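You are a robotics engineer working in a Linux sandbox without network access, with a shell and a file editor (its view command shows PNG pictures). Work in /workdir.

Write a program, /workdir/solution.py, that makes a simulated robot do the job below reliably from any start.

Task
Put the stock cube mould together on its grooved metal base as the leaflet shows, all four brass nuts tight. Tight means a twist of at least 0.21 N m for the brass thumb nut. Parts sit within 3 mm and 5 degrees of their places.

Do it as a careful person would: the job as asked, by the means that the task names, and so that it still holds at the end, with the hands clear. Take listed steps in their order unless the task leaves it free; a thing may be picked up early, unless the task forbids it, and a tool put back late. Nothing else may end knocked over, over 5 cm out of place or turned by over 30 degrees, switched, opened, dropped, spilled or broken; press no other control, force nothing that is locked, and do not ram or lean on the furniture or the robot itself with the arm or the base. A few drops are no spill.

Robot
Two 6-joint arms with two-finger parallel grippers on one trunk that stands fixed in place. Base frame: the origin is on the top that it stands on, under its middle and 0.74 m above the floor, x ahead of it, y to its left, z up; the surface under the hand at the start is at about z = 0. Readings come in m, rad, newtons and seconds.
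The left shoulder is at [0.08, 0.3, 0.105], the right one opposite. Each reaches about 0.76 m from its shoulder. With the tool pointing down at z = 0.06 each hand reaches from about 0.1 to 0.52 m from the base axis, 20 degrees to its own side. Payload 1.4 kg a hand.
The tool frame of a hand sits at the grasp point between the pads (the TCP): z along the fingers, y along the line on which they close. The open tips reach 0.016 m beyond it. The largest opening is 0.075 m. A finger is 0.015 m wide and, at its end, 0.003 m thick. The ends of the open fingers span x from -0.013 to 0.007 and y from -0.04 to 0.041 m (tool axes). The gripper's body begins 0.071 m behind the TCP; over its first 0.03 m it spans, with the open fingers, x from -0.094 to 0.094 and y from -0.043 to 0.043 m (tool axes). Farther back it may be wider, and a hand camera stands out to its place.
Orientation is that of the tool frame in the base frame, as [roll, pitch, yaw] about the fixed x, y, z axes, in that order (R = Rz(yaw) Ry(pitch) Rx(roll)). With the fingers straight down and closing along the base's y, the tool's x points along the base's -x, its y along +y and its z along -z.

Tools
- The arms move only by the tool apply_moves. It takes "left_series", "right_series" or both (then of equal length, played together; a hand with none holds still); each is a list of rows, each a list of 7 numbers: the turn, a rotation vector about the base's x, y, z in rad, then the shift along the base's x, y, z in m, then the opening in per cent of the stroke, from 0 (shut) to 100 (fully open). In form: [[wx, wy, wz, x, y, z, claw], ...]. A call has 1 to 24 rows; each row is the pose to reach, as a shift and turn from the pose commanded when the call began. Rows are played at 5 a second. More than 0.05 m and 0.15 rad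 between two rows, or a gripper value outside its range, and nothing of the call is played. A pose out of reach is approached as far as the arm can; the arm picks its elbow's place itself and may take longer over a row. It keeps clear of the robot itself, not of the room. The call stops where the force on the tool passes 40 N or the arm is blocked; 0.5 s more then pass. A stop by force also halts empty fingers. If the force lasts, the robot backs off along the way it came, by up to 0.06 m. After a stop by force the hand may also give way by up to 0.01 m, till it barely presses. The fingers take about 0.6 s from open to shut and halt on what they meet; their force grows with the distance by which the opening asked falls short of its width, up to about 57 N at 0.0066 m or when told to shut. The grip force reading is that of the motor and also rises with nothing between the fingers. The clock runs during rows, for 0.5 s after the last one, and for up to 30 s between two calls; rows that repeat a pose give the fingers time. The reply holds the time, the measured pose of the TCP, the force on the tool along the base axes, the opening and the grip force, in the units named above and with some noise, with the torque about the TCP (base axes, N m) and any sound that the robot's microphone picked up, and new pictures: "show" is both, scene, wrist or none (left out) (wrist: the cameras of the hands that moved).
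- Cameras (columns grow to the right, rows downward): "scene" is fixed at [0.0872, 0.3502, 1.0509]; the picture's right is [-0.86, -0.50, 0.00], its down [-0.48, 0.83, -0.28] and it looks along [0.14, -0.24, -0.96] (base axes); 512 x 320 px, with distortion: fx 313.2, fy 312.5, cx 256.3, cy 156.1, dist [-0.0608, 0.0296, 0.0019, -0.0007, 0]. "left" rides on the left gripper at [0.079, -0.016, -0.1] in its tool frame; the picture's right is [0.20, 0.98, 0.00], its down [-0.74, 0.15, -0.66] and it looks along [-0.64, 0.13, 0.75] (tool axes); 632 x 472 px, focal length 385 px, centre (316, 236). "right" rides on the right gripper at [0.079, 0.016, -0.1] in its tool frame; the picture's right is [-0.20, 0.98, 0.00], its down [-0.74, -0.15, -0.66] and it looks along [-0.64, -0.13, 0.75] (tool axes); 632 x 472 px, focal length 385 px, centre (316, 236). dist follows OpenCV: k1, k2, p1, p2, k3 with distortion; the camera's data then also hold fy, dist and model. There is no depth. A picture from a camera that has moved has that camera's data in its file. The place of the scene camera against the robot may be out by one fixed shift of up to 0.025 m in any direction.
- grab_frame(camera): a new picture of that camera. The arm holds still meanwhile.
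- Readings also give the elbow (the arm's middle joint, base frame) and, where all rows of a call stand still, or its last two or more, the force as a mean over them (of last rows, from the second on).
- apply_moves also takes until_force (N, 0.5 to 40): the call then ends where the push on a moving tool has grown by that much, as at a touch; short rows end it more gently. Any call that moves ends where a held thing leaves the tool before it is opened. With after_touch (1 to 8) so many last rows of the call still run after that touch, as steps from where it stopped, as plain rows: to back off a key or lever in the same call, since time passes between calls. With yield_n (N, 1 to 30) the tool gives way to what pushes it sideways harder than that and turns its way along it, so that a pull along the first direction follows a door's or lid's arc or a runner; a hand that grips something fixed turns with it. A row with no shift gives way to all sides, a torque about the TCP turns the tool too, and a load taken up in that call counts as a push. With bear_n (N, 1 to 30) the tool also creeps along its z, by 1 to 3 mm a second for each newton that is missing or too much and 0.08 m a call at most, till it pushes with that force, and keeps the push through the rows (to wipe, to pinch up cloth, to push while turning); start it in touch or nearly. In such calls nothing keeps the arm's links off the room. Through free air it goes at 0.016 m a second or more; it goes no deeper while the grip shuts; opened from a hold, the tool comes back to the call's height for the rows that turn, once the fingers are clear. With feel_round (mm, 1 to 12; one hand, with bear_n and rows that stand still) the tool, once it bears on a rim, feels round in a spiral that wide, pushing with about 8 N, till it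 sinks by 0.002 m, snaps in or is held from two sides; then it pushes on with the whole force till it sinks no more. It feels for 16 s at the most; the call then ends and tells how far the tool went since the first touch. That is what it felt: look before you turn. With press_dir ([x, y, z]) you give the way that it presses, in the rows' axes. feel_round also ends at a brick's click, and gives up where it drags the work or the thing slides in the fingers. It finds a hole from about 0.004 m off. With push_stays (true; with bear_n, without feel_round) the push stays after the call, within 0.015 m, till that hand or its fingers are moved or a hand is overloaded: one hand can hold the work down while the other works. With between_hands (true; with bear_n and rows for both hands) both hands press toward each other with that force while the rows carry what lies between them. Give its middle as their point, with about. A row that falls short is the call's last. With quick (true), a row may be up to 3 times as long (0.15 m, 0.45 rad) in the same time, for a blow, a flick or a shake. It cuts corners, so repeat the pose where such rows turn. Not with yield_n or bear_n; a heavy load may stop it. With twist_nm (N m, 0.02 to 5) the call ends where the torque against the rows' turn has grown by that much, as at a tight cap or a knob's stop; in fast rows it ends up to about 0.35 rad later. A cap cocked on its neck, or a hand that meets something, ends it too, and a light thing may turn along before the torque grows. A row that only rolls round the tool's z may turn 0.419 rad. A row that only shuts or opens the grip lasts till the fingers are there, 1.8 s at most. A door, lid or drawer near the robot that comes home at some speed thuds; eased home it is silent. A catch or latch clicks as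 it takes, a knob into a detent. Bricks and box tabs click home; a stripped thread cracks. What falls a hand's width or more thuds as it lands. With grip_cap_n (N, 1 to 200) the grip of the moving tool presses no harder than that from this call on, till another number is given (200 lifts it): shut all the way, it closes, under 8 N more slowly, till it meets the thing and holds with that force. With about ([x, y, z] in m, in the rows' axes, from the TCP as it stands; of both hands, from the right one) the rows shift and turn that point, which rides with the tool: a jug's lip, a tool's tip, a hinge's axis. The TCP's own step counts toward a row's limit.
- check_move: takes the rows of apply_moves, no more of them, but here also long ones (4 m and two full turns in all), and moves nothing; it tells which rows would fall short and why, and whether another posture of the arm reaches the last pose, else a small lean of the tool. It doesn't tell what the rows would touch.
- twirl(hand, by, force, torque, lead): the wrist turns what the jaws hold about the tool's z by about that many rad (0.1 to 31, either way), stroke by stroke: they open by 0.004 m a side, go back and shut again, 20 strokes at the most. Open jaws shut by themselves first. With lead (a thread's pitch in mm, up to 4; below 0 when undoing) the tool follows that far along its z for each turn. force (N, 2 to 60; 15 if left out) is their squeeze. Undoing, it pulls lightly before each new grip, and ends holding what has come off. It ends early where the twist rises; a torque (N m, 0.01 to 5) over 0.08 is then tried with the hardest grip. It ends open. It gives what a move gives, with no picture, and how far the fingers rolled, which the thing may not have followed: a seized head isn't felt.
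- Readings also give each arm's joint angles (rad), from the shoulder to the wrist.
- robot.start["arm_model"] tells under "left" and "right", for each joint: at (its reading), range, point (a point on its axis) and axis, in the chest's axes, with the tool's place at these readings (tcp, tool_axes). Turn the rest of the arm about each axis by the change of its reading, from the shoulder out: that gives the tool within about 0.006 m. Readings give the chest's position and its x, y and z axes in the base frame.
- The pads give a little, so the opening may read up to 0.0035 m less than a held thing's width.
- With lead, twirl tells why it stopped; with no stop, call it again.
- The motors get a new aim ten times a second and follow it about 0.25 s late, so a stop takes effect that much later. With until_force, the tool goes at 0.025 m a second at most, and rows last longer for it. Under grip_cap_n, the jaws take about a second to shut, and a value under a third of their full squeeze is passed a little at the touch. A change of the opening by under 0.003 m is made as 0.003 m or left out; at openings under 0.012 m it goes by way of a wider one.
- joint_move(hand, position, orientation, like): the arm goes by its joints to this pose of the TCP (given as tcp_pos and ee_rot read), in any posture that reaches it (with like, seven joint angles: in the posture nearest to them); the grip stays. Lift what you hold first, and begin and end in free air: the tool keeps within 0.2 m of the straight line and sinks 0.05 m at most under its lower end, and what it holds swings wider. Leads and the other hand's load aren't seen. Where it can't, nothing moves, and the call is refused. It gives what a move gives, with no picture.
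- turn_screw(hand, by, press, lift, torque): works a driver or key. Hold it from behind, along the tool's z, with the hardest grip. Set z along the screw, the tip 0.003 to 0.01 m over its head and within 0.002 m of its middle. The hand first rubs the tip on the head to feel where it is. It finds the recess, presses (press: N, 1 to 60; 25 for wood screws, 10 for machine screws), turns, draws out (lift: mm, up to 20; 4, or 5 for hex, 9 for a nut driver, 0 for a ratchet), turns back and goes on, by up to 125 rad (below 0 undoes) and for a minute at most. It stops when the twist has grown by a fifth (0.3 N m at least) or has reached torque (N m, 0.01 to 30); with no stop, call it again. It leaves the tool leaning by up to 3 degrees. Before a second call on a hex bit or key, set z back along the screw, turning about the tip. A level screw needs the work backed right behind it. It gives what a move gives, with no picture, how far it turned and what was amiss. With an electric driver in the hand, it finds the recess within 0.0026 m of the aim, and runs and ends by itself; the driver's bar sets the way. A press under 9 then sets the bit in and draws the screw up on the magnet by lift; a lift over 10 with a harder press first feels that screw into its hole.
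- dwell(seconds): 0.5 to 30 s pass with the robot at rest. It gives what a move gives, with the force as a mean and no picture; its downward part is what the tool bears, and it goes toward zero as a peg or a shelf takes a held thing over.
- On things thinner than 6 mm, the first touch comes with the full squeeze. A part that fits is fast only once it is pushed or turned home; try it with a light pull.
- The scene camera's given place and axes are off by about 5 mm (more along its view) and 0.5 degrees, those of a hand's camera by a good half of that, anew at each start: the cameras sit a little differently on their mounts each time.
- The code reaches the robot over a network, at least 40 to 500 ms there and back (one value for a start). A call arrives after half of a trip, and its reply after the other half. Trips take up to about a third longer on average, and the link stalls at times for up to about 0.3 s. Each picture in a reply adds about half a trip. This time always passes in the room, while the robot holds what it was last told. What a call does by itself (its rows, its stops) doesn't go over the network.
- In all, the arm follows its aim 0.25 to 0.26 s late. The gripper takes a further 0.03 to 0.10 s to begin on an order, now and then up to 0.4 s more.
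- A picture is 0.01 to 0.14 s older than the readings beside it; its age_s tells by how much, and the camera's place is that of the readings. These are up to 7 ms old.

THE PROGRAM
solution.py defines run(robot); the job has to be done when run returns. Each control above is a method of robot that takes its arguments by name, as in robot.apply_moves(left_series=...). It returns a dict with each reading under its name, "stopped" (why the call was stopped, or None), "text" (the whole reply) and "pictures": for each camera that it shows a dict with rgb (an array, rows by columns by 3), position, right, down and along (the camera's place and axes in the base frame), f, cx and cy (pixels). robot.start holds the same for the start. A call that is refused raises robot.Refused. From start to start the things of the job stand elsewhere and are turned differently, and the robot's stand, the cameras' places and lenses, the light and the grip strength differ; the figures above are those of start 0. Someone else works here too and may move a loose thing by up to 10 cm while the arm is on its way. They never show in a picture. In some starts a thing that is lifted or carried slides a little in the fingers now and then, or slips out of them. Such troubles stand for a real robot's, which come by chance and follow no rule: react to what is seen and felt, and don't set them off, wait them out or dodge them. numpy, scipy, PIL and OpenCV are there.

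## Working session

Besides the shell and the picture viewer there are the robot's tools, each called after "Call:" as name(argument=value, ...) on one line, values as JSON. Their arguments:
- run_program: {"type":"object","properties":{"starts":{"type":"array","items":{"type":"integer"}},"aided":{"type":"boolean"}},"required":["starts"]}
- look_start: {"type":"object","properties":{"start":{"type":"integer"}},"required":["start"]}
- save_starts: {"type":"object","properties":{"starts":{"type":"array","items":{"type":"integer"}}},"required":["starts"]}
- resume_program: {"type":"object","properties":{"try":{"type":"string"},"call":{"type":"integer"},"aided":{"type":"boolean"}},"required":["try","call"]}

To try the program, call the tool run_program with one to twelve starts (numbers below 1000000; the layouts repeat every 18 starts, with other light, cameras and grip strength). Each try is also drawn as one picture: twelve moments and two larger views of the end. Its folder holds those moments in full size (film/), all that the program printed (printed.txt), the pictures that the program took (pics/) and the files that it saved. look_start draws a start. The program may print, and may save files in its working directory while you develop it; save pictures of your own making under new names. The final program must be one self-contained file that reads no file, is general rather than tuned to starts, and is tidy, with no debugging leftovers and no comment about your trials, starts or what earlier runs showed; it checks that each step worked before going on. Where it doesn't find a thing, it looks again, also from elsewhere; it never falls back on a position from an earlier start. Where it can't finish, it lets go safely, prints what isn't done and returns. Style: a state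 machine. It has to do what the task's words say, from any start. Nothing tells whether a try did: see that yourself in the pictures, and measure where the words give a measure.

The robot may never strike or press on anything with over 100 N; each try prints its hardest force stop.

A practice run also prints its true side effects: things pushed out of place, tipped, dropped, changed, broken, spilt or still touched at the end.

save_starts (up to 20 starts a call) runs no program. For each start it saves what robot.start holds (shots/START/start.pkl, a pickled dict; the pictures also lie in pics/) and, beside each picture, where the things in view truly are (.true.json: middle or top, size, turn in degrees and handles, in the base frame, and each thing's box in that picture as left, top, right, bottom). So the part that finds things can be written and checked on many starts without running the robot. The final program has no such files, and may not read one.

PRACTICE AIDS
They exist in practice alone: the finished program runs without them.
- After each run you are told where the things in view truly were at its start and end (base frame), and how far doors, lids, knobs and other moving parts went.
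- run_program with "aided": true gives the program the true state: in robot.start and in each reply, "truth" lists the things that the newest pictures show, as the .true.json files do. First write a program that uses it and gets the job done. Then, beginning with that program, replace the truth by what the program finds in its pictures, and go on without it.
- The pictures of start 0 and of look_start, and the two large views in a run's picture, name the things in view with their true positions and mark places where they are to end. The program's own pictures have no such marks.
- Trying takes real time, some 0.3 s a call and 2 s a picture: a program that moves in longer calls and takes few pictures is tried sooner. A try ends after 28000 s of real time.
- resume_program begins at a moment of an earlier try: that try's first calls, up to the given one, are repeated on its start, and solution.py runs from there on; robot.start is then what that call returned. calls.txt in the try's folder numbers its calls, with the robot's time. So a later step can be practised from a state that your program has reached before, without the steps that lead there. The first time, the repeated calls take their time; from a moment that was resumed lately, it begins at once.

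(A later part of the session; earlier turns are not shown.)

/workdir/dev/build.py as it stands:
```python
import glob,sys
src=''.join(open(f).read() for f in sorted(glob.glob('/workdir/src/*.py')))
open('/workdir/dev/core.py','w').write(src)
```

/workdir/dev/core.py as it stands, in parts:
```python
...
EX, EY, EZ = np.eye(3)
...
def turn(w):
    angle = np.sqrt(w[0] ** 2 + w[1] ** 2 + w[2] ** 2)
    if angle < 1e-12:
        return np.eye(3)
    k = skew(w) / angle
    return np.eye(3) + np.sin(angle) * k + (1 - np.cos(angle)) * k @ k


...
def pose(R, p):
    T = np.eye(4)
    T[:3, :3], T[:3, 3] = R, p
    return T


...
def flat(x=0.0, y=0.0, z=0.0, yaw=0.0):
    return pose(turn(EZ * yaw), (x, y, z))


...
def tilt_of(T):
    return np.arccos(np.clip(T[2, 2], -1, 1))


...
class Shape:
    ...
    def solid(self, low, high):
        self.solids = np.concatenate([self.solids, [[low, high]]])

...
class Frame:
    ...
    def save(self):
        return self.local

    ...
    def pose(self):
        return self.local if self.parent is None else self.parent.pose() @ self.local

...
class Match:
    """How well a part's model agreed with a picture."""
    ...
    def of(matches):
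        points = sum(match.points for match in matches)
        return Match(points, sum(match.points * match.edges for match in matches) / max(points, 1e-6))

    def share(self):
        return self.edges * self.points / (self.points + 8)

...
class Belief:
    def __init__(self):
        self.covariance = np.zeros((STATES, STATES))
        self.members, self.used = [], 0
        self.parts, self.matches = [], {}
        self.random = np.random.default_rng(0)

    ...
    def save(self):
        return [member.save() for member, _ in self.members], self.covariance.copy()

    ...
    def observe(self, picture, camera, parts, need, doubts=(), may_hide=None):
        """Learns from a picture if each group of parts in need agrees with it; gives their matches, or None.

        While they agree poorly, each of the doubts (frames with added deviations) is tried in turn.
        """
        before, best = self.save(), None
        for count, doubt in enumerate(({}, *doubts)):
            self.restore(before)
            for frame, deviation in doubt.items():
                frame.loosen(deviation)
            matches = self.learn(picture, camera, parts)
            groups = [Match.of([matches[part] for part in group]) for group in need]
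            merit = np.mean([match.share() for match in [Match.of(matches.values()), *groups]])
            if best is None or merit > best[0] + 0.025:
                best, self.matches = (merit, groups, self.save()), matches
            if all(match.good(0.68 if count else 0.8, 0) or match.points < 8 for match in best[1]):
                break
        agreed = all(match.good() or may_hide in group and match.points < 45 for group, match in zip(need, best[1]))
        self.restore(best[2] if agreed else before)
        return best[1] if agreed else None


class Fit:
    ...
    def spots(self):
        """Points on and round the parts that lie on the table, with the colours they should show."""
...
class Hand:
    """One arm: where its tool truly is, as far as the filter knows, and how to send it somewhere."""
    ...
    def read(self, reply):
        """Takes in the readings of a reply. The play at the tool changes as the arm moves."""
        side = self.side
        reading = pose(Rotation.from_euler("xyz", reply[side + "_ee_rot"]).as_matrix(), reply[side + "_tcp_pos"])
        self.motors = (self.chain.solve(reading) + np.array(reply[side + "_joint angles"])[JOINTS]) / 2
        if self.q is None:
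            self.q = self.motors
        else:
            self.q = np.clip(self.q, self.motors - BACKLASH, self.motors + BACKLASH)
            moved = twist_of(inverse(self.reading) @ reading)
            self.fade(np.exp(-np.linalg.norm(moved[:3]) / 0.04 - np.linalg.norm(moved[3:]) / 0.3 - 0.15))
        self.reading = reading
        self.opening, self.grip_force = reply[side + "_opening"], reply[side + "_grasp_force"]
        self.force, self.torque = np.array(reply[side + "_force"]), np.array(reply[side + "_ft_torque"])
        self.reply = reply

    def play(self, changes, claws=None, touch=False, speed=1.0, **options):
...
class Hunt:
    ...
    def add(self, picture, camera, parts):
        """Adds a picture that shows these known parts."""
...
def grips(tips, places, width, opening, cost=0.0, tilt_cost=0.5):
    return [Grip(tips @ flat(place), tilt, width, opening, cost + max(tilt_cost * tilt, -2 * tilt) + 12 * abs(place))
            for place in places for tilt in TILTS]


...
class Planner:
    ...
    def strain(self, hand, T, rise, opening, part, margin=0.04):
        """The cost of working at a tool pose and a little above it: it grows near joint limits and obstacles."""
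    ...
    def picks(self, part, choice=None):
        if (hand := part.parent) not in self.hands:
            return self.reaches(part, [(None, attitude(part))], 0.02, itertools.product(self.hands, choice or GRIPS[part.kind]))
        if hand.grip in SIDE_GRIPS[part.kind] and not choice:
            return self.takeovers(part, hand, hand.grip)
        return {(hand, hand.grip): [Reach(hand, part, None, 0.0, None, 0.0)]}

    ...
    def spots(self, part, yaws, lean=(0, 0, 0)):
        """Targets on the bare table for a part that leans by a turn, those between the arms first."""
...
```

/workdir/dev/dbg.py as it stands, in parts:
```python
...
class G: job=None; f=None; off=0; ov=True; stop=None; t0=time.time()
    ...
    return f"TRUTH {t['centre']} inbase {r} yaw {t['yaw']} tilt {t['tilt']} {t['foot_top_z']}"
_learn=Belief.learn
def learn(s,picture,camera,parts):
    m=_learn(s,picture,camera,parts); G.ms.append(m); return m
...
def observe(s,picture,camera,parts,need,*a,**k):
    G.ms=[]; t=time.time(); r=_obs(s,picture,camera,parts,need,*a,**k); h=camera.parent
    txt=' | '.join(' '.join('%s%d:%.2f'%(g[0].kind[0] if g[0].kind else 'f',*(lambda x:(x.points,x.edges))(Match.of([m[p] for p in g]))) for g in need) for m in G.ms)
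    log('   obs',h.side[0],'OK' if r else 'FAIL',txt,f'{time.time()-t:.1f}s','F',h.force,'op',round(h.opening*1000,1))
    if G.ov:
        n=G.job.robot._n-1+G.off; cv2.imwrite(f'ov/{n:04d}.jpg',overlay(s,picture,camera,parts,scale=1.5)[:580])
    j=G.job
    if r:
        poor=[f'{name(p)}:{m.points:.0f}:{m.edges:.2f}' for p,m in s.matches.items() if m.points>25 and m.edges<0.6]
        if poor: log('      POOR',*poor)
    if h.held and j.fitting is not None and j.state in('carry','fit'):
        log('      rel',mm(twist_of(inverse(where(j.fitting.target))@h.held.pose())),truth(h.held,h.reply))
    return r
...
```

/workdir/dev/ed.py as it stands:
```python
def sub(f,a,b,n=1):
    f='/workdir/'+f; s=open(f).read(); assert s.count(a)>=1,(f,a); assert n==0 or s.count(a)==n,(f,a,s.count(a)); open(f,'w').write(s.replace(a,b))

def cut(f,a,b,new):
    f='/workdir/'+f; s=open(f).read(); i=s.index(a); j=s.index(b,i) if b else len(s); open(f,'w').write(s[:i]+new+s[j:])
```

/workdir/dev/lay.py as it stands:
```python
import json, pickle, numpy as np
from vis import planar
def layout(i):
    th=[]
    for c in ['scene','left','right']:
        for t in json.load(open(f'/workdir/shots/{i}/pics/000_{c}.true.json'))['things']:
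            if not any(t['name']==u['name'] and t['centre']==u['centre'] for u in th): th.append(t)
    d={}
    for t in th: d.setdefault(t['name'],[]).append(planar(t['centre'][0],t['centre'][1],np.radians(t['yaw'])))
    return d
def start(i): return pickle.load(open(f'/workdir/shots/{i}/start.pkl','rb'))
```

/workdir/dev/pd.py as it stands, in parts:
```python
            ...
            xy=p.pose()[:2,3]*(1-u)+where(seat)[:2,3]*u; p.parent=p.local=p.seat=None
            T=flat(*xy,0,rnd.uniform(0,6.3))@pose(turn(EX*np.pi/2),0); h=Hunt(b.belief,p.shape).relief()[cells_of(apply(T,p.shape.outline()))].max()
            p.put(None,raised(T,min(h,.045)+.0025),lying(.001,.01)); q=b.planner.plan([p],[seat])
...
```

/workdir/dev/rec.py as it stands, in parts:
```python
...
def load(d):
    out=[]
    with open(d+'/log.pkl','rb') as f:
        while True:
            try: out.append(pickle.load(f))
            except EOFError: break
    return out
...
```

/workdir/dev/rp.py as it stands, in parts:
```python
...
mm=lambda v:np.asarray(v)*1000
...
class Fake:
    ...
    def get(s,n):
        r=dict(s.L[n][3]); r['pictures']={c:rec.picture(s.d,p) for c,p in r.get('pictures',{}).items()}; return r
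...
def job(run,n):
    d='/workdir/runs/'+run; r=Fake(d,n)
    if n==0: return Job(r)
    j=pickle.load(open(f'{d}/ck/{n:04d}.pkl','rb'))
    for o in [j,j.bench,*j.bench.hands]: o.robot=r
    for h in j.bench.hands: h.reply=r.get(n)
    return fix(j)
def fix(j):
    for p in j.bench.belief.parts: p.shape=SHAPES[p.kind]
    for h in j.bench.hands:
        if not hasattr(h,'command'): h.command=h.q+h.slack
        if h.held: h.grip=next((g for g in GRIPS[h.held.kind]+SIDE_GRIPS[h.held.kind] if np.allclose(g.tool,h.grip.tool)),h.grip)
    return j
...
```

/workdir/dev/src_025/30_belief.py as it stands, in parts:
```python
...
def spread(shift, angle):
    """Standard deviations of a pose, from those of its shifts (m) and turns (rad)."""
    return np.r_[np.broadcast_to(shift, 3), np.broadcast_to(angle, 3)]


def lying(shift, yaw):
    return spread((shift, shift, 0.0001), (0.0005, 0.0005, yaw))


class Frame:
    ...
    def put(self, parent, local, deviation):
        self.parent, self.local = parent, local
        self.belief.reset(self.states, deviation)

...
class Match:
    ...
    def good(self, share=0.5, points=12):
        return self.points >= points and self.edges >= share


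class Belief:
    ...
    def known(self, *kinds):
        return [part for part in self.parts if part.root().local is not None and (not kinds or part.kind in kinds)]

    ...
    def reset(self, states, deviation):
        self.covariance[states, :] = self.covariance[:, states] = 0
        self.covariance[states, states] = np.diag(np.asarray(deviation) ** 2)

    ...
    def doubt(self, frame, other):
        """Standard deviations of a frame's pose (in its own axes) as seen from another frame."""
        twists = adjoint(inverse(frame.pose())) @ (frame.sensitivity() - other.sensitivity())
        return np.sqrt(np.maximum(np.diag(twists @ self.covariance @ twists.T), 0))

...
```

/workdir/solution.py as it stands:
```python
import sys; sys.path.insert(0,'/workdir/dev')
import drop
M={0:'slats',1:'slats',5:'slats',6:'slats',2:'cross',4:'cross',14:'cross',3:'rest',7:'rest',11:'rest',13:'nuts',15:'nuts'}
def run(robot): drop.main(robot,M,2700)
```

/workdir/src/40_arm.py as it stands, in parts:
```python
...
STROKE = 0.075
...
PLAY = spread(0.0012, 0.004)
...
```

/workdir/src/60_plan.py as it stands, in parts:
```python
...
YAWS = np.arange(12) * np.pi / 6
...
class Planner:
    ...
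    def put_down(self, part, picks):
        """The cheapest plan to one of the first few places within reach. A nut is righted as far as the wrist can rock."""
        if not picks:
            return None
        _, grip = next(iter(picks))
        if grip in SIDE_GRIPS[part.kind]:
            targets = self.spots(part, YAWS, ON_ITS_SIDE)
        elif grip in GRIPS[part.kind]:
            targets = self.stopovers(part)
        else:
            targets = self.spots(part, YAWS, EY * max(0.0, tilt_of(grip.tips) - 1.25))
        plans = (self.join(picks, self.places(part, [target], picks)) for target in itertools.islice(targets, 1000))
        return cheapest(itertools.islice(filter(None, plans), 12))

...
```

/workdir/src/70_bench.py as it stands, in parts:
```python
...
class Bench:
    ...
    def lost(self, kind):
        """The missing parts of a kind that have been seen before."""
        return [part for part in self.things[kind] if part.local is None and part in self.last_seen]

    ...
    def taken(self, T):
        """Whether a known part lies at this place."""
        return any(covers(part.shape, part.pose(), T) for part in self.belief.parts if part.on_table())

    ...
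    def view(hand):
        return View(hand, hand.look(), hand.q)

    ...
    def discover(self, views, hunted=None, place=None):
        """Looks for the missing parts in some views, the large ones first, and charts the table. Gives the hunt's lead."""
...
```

```bash
cd /workdir/dev && sed -i 's/Hunt(b.belief,/Hunt(b.room,/' pd.py && (OMP_NUM_THREADS=1 timeout 500 python3 pd.py 0 > /tmp/pd0.txt 2>&1 &) ; tail -40 /tmp/smoke/dbg.txt | grep -v STATE | head; ls /tmp/smoke/ck | tail -3; cat > /tmp/t2.py <<'E'
import sys; sys.path.insert(0,'/workdir/dev')
from rp import *
import glob
Hand.barred=lambda s,T:False
j=fix(pickle.load(open(sorted(glob.glob('/tmp/smoke/ck/*'))[-2],'rb'))); b=j.bench
for n in b.things['nut']: print(mm(n.pose()[:3,3]),n.pose()[:3,2]*100,n.parent and getattr(n.parent,'kind','hand'),len(b.planner.picks(n)))
E
OMP_NUM_THREADS=1 python3 /tmp/t2.py
```

```text
[776] LAST ['']
[776] PLAN None 11.4s
[776] SETBACK no way was found to bring a nut to its place
[776] LAST ['']
[776] PLAN None 11.3s
[776] SETBACK no way was found to bring a nut to its place
[776] LAST ['']
[776] PLAN None 11.4s
[776] SETBACK no way was found to bring a nut to its place
[776] LAST ['']
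0775.pkl
0776.pkl
0778.pkl
[286.1  61.2  73. ] [  0.   0. 100.] base 20
[296.5 180.7  73. ] [  0.   0. 100.] base 12
[230.   30.   13.4] [100.   0.   0.] None 0
[260.  -30.   13.4] [100.   0.   0.] None 0
```

```bash
cd /workdir/dev && cat >> /tmp/t2.py <<'E'
P=b.planner
for nut in b.things['nut'][2:]:
    tips = flat(z=0.011) @ pose(turn(-EY * tilt_of(nut.pose())), 0) @ flat(z=-0.004)
    choice = [grip for yaw in (0, np.pi) for grip in grips(tips @ flat(yaw=yaw), (0,), 0.027, 0.042)]
    picks=P.picks(nut,choice)
    print([(h.side,choice.index(g),round(g.tilt,1),[(round(r.cost,1),r.spin) for r in rs]) for (h,g),rs in picks.items()])
    print(tilt_of(choice[0].tips),len(list(itertools.islice(P.spots(nut,YAWS,EY*.32),1000))))
E
OMP_NUM_THREADS=1 python3 /tmp/t2.py | sed 's/np.float64//g'
```

```text
[286.1  61.2  73. ] [  0.   0. 100.] base 20
[296.5 180.7  73. ] [  0.   0. 100.] base 12
[230.   30.   13.4] [100.   0.   0.] None 0
[260.  -30.   13.4] [100.   0.   0.] None 0
[('left', 0, (0.0), [((1.5), 0.0)]), ('left', 2, (0.2), [((1.8), 0.0)]), ('left', 3, (0.3), [((1.2), 0.0)]), ('left', 4, (0.4), [((0.4), 0.0)]), ('left', 5, (0.5), [((0.3), 0.0)]), ('left', 6, (0.6), [((0.9), 0.0)]), ('left', 7, (-0.2), [((3.4), 0.0)]), ('left', 17, (-0.2), [((0.3), 0.0)]), ('left', 18, (-0.4), [((0.2), 0.0)]), ('left', 19, (-0.6), [((3.3), 0.0)]), ('right', 0, (0.0), [((3.3), 0.0)]), ('right', 2, (0.2), [((3.5), 0.0)]), ('right', 3, (0.3), [((2.8), 0.0)]), ('right', 4, (0.4), [((1.9), 0.0)]), ('right', 5, (0.5), [((1.6), 0.0)]), ('right', 6, (0.6), [((1.7), 0.0)]), ('right', 7, (-0.2), [((5.2), 0.0)]), ('right', 10, (0.0), [((0.6), 0.0)]), ('right', 11, (0.1), [((1.3), 0.0)]), ('right', 17, (-0.2), [((0.3), 0.0)]), ('right', 18, (-0.4), [((0.3), 0.0)]), ('right', 19, (-0.6), [((3.4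), 0.0)])]
1.5707963267948966 1000
[('left', 0, (0.0), [((0.1), 0.0)]), ('left', 1, (0.1), [((0.1), 0.0)]), ('left', 2, (0.2), [((0.1), 0.0)]), ('left', 3, (0.3), [((0.1), 0.0)]), ('left', 4, (0.4), [((0.1), 0.0)]), ('left', 5, (0.5), [((0.1), 0.0)]), ('left', 6, (0.6), [((0.1), 0.0)]), ('left', 7, (-0.2), [((0.2), 0.0)]), ('left', 17, (-0.2), [((0.3), 0.0)]), ('left', 18, (-0.4), [((0.2), 0.0)]), ('left', 19, (-0.6), [((0.1), 0.0)]), ('right', 0, (0.0), [((1.6), 0.0)]), ('right', 1, (0.1), [((1.6), 0.0)]), ('right', 2, (0.2), [((1.5), 0.0)]), ('right', 3, (0.3), [((1.4), 0.0)]), ('right', 4, (0.4), [((1.4), 0.0)]), ('right', 5, (0.5), [((1.3), 0.0)]), ('right', 6, (0.6), [((1.2), 0.0)]), ('right', 7, (-0.2), [((1.6), 0.0)]), ('right', 8, (-0.4), [((2.0), 0.0)]), ('right', 18, (-0.4), [((0.4), 0.0)]), ('right', 19, (-0.6), [((0.3), 0.0)])]
1.5707963267948966 1000
```

```bash
cd /workdir && cat > /tmp/e.py <<'E'
import sys; sys.path.insert(0,'/workdir/dev')
from ed import *
P='src/60_plan.py'
sub(P,'''            targets = self.spots(part, YAWS, EY * max(0.0, tilt_of(grip.tips) - 1.25))
''','''            leans = np.maximum(tilt_of(grip.tips) - np.array([1.25, 1.0, 0.6]), 0)
            targets = (target for lean in leans for target in itertools.islice(self.spots(part, YAWS, EY * lean), 300))
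''')
E
python3 /tmp/e.py; python3 dev/build.py; cd dev; OMP_NUM_THREADS=1 timeout 500 python3 smoke.py 0 0.02 1 | tail -12;  cat /tmp/pd0.txt | cut -c1-200
```

```text
inspect: the nut isn't where it was
inspect: the nut isn't where it was
carry: right arm: force
carry: right arm: force
inspect: the nut isn't where it was
inspect: the nut isn't where it was
carry: the nut isn't where it was
pick: the nut isn't where it was
screw: left arm: force
screw: left arm: force
The mould is together and its four nuts are tight.
1205 calls
```

```bash
cd /workdir && pkill -f pd.py; cat > dev/unused.py <<'E'
import ast,re,collections
src=open('/workdir/dev/core.py').read(); t=ast.parse(src)
loads=collections.Counter(); stores=set()
for n in ast.walk(t):
    if isinstance(n,ast.Name): (loads.update([n.id]) if isinstance(n.ctx,ast.Load) else stores.add(n.id))
    elif isinstance(n,ast.Attribute): (loads.update([n.attr]) if isinstance(n.ctx,ast.Load) else stores.add(n.attr))
    elif isinstance(n,(ast.FunctionDef,ast.ClassDef)): stores.add(n.name)
    elif isinstance(n,ast.Constant) and isinstance(n.value,str): loads.update([n.value])
print('never read',sorted(s for s in stores if not loads[s]))
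al=set(n.attr for n in ast.walk(t) if isinstance(n,ast.Attribute) and isinstance(n.ctx,ast.Load))
print('attrs never read',sorted(set(n.attr for n in ast.walk(t) if isinstance(n,ast.Attribute) and not isinstance(n.ctx,ast.Load))-al))
for f in ast.walk(t):
    if isinstance(f,ast.FunctionDef):
        l={n.id for n in ast.walk(f) if isinstance(n,ast.Name) and isinstance(n.ctx,ast.Load)}
        s={n.id for n in ast.walk(f) if isinstance(n,ast.Name) and not isinstance(n.ctx,ast.Load)}|{a.arg for a in f.args.args}
        if s-l-{'_'}: print(f.name,s-l-{'_'})
print('long lines',[(i+1,len(l)) for i,l in enumerate(src.split('\n')) if len(l)>132])
E
python3 dev/unused.py; cat src/20_picture.py | sed -n 100,125p; cat dev/build.py
```

```text
never read ['_', 'grip_force']
attrs never read ['grip_force', 'matches', 'reply']
long lines [(809, 140), (914, 140), (939, 133), (1385, 134), (1919, 133), (2039, 146), (2227, 133)]

    def hits(self, distances, pixels, angles, width):
        """From 0 to 1: how near these pixels are to edges whose normals have these angles."""
        u = np.clip(pixels[..., 0], 0, self.width - 1).round().astype(int)
        v = np.clip(pixels[..., 1], 0, self.height - 1).round().astype(int)
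        return np.exp(distances[v, u, np.round(angles * 12 / np.pi).astype(int) % 12] / (-4 * width))

    def colours(self):
        """For each pixel, the shares of the colour classes; all zero where it can't be told."""
        if self._colours is None:
            log = np.log(cv2.GaussianBlur(self.rgb.astype(np.float32), (0, 0), 0.6) + 6)
            chroma = np.stack([log[..., 0] - log[..., 1], log[..., 2] - log[..., 1]], -1)
            light = log.mean(2)
            table = np.array(COLOURS[TABLE][:2])
            cast, level = table, np.median(light)
            blue = (np.linalg.norm(chroma - table, axis=2) < 0.15) & (self.free > 0)
            if blue.mean() > 0.04:
                cast, level = np.median(chroma[blue], 0), np.median(light[blue])
            chroma -= np.clip(0.7 * (cast - table), -0.06, 0.06).astype(np.float32)
            cost = np.stack([np.linalg.norm(chroma - np.float32(c[:2]), axis=2) / c[2] for c in COLOURS.values()], -1)
            share = 1 / (1 + cost ** 2) ** 3
            share /= share.sum(2, keepdims=True)
            dark = np.clip((level - 0.25 - light) / 0.25, 0, 1) * (share[..., GREY] + 0.5 * share[..., TABLE])
            share = np.concatenate([share * (1 - dark[..., None]), dark[..., None]], 2)
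            self._colours = (share * self.free[..., None]).astype(np.float16)
        return self._colours
import glob,sys
src=''.join(open(f).read() for f in sorted(glob.glob('/workdir/src/*.py')))
open('/workdir/dev/core.py','w').write(src)
```

```bash
cd /workdir && cat > /tmp/e.py <<'E'
import sys; sys.path.insert(0,'/workdir/dev')
from ed import *
A='src/40_arm.py'; B='src/30_belief.py'
sub(A,'''        self.reading = reading
        self.opening, self.grip_force = reply[side + "_opening"], reply[side + "_grasp_force"]
''','''        self.reading, self.opening = reading, reply[side + "_opening"]
''')
sub(A,'''        self.reply = reply
''','')
sub(B,'''        self.members, self.used = [], 0
        self.parts, self.matches = [], {}
''','''        self.members, self.parts, self.used = [], [], 0
''')
sub(B,'''                best, self.matches = (merit, groups, self.save()), matches
''','''                best = (merit, groups, self.save())
''')
sub('dev/dbg.py','''_learn=Belief.learn
''','''_read=Hand.read
def read(s,reply): _read(s,reply); s.reply=reply; s.grip_force=reply[s.side+'_grasp_force']
Hand.read=read
_learn=Belief.learn
''')
sub('dev/dbg.py','in s.matches.items() if','in max(G.ms,key=lambda m:Match.of(m.values()).share()).items() if')
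E
python3 /tmp/e.py; python3 dev/build.py; python3 dev/unused.py; for l in 809 914 939 1385 1919 2039 2227; do :; done; awk 'length>132{print NR": "$0}' dev/core.py
```

```text
never read ['_']
attrs never read []
long lines [(808, 140), (913, 140), (938, 133), (1382, 134), (1916, 133), (2036, 146), (2224, 133)]
808:                 spots = np.r_[np.c_[ring * (half - min(0.005, width / 3)), np.full(24, height)], np.c_[ring * (half + 0.008), np.zeros(24)]]
913:         span = np.array([np.hypot(wrist[0], wrist[1]), wrist[2]]) - self.shoulder - self.lengths[2] * np.array([np.sin(last), np.cos(last)])
938:         belief.reset(self.states, np.r_[0.012, 0.015, 0.025, 0.04, 0.04, 0.045, spread(0.004, 0.015), 0.028, 0.03, 0.04, 0.03, PLAY])
1382:         boxes = [apply(part.pose(), list(itertools.product(*solid.T))) for part in self.belief.known() for solid in part.shape.solids]
1916:             if matches and matches[0].good(0.62 if kind == "nut" else 0.7, 40) and doubt[:2].max() < 0.004 and not self.taken(found):
2036:                 cost = self.planner.strain(hand, view, 0, STROKE, hand.held) + tilt + 0.3 * abs(spin) + 6 * max(0, y / z - 0.15, abs(x) / z - 0.5)
2224:         part.put(target.parent, local, spread((0.0015, 0.0015, 0.002), (0.03, 0.02, 0.015)) if target.parent else lying(0.004, 0.04))
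```

```bash
cd /workdir && cat > /tmp/e.py <<'E'
import sys; sys.path.insert(0,'/workdir/dev')
from ed import *
sub('src/30_belief.py','''np.full(24, height)], np.c_[ring * (half + 0.008), np.zeros(24)]]''','''np.full(24, height)],
                              np.c_[ring * (half + 0.008), np.zeros(24)]]''')
sub('src/40_arm.py','''        span = np.array([np.hypot(wrist[0], wrist[1]), wrist[2]]) - self.shoulder - self.lengths[2] * np.array([np.sin(last), np.cos(last)])
''','''        span = np.array([np.hypot(wrist[0], wrist[1]), wrist[2]]) - self.shoulder
        span -= self.lengths[2] * np.array([np.sin(last), np.cos(last)])
''')
sub('src/40_arm.py','''        belief.reset(self.states, np.r_[0.012, 0.015, 0.025, 0.04, 0.04, 0.045, spread(0.004, 0.015), 0.028, 0.03, 0.04, 0.03, PLAY])
''','''        offsets, sags = (0.012, 0.015, 0.025, 0.04, 0.04, 0.045), (0.028, 0.03, 0.04, 0.03)
        belief.reset(self.states, np.r_[offsets, spread(0.004, 0.015), sags, PLAY])
''')
sub('src/55_hunt.py','''(*solid.T))) for part in self.belief.known() for solid''','''(*solid.T)))
                 for part in self.belief.known() for solid''')
sub('src/70_bench.py','''            if matches and matches[0].good(0.62 if kind == "nut" else 0.7, 40) and doubt[:2].max() < 0.004 and not self.taken(found):
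''','''            shows = matches and matches[0].good(0.62 if kind == "nut" else 0.7, 40)
            if shows and doubt[:2].max() < 0.004 and not self.taken(found):
''')
sub('src/70_bench.py','''                cost = self.planner.strain(hand, view, 0, STROKE, hand.held) + tilt + 0.3 * abs(spin) + 6 * max(0, y / z - 0.15, abs(x) / z - 0.5)
''','''                off_centre = max(0, y / z - 0.15, abs(x) / z - 0.5)
                cost = self.planner.strain(hand, view, 0, STROKE, hand.held) + tilt + 0.3 * abs(spin) + 6 * off_centre
''')
sub('src/74_fit.py','''        part.put(target.parent, local, spread((0.0015, 0.0015, 0.002), (0.03, 0.02, 0.015)) if target.parent else lying(0.004, 0.04))
''','''        doubt = spread((0.0015, 0.0015, 0.002), (0.03, 0.02, 0.015)) if target.parent else lying(0.004, 0.04)
        part.put(target.parent, local, doubt)
''')
E
python3 /tmp/e.py; python3 dev/build.py; python3 dev/unused.py; cd dev; (OMP_NUM_THREADS=1 timeout 500 python3 smoke.py 0 0.02 5 | tail -3) & (OMP_NUM_THREADS=1 timeout 500 python3 - <<'E'
import sys; sys.path.insert(0,'/workdir/dev')
from rp import *
import time
Hand.barred=lambda s,T:False
import glob,re
for run,n,m in (('025_start121',76,85),('025_start109',196,205)):
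    n=max(k for k in (int(f[-8:-4]) for f in glob.glob(f'/workdir/runs/{run}/ck/*')) if k<m)
    j=job(run,n); j.searches=0; j.robot.halt=m; b=j.bench; p=b.lost(j.wanted)[0]; t=time.time()
    L=j.robot.L; views=[]
    for k in range(n+1,m+1):
        r=j.robot.get(k)
        for h in b.hands:
            if h.side+'_series' in L[k][2]:
                if h.side in r['pictures']: j.robot.n=k-1; views.append(b.view(h))
                else: h.read(r)
    lead=b.discover(views[-3:],p,b.last_seen[p]); print(run,n,len(views),time.time()-t,lead,p.parent,p.local is not None and (mm(p.pose()[:3,3]),tilt_of(p.pose())))
E
); wait
```

```text
never read ['_']
attrs never read []
long lines []
025_start121 72 3 15.956809282302856 None None (array([389.9,  -0.7,  16.6]), np.float64(3.1168371538251463))
fit: the base isn't where it was
The mould is together and its four nuts are tight.
988 callsTraceback (most recent call last):
  File "<stdin>", line 8, in <module>
  File "/workdir/dev/core.py", line 1894, in lost
    return [part for part in self.things[kind] if part.local is None and part in self.last_seen]
                             ~~~~~~~~~~~^^^^^^
KeyError: None
```

```bash
cd /workdir && cp dev/core.py solution.py && cp -r src dev/src_026 && python3 -c "import ast;ast.parse(open('solution.py').read())"; pgrep -fa python | head
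```

```text
(no output)
```

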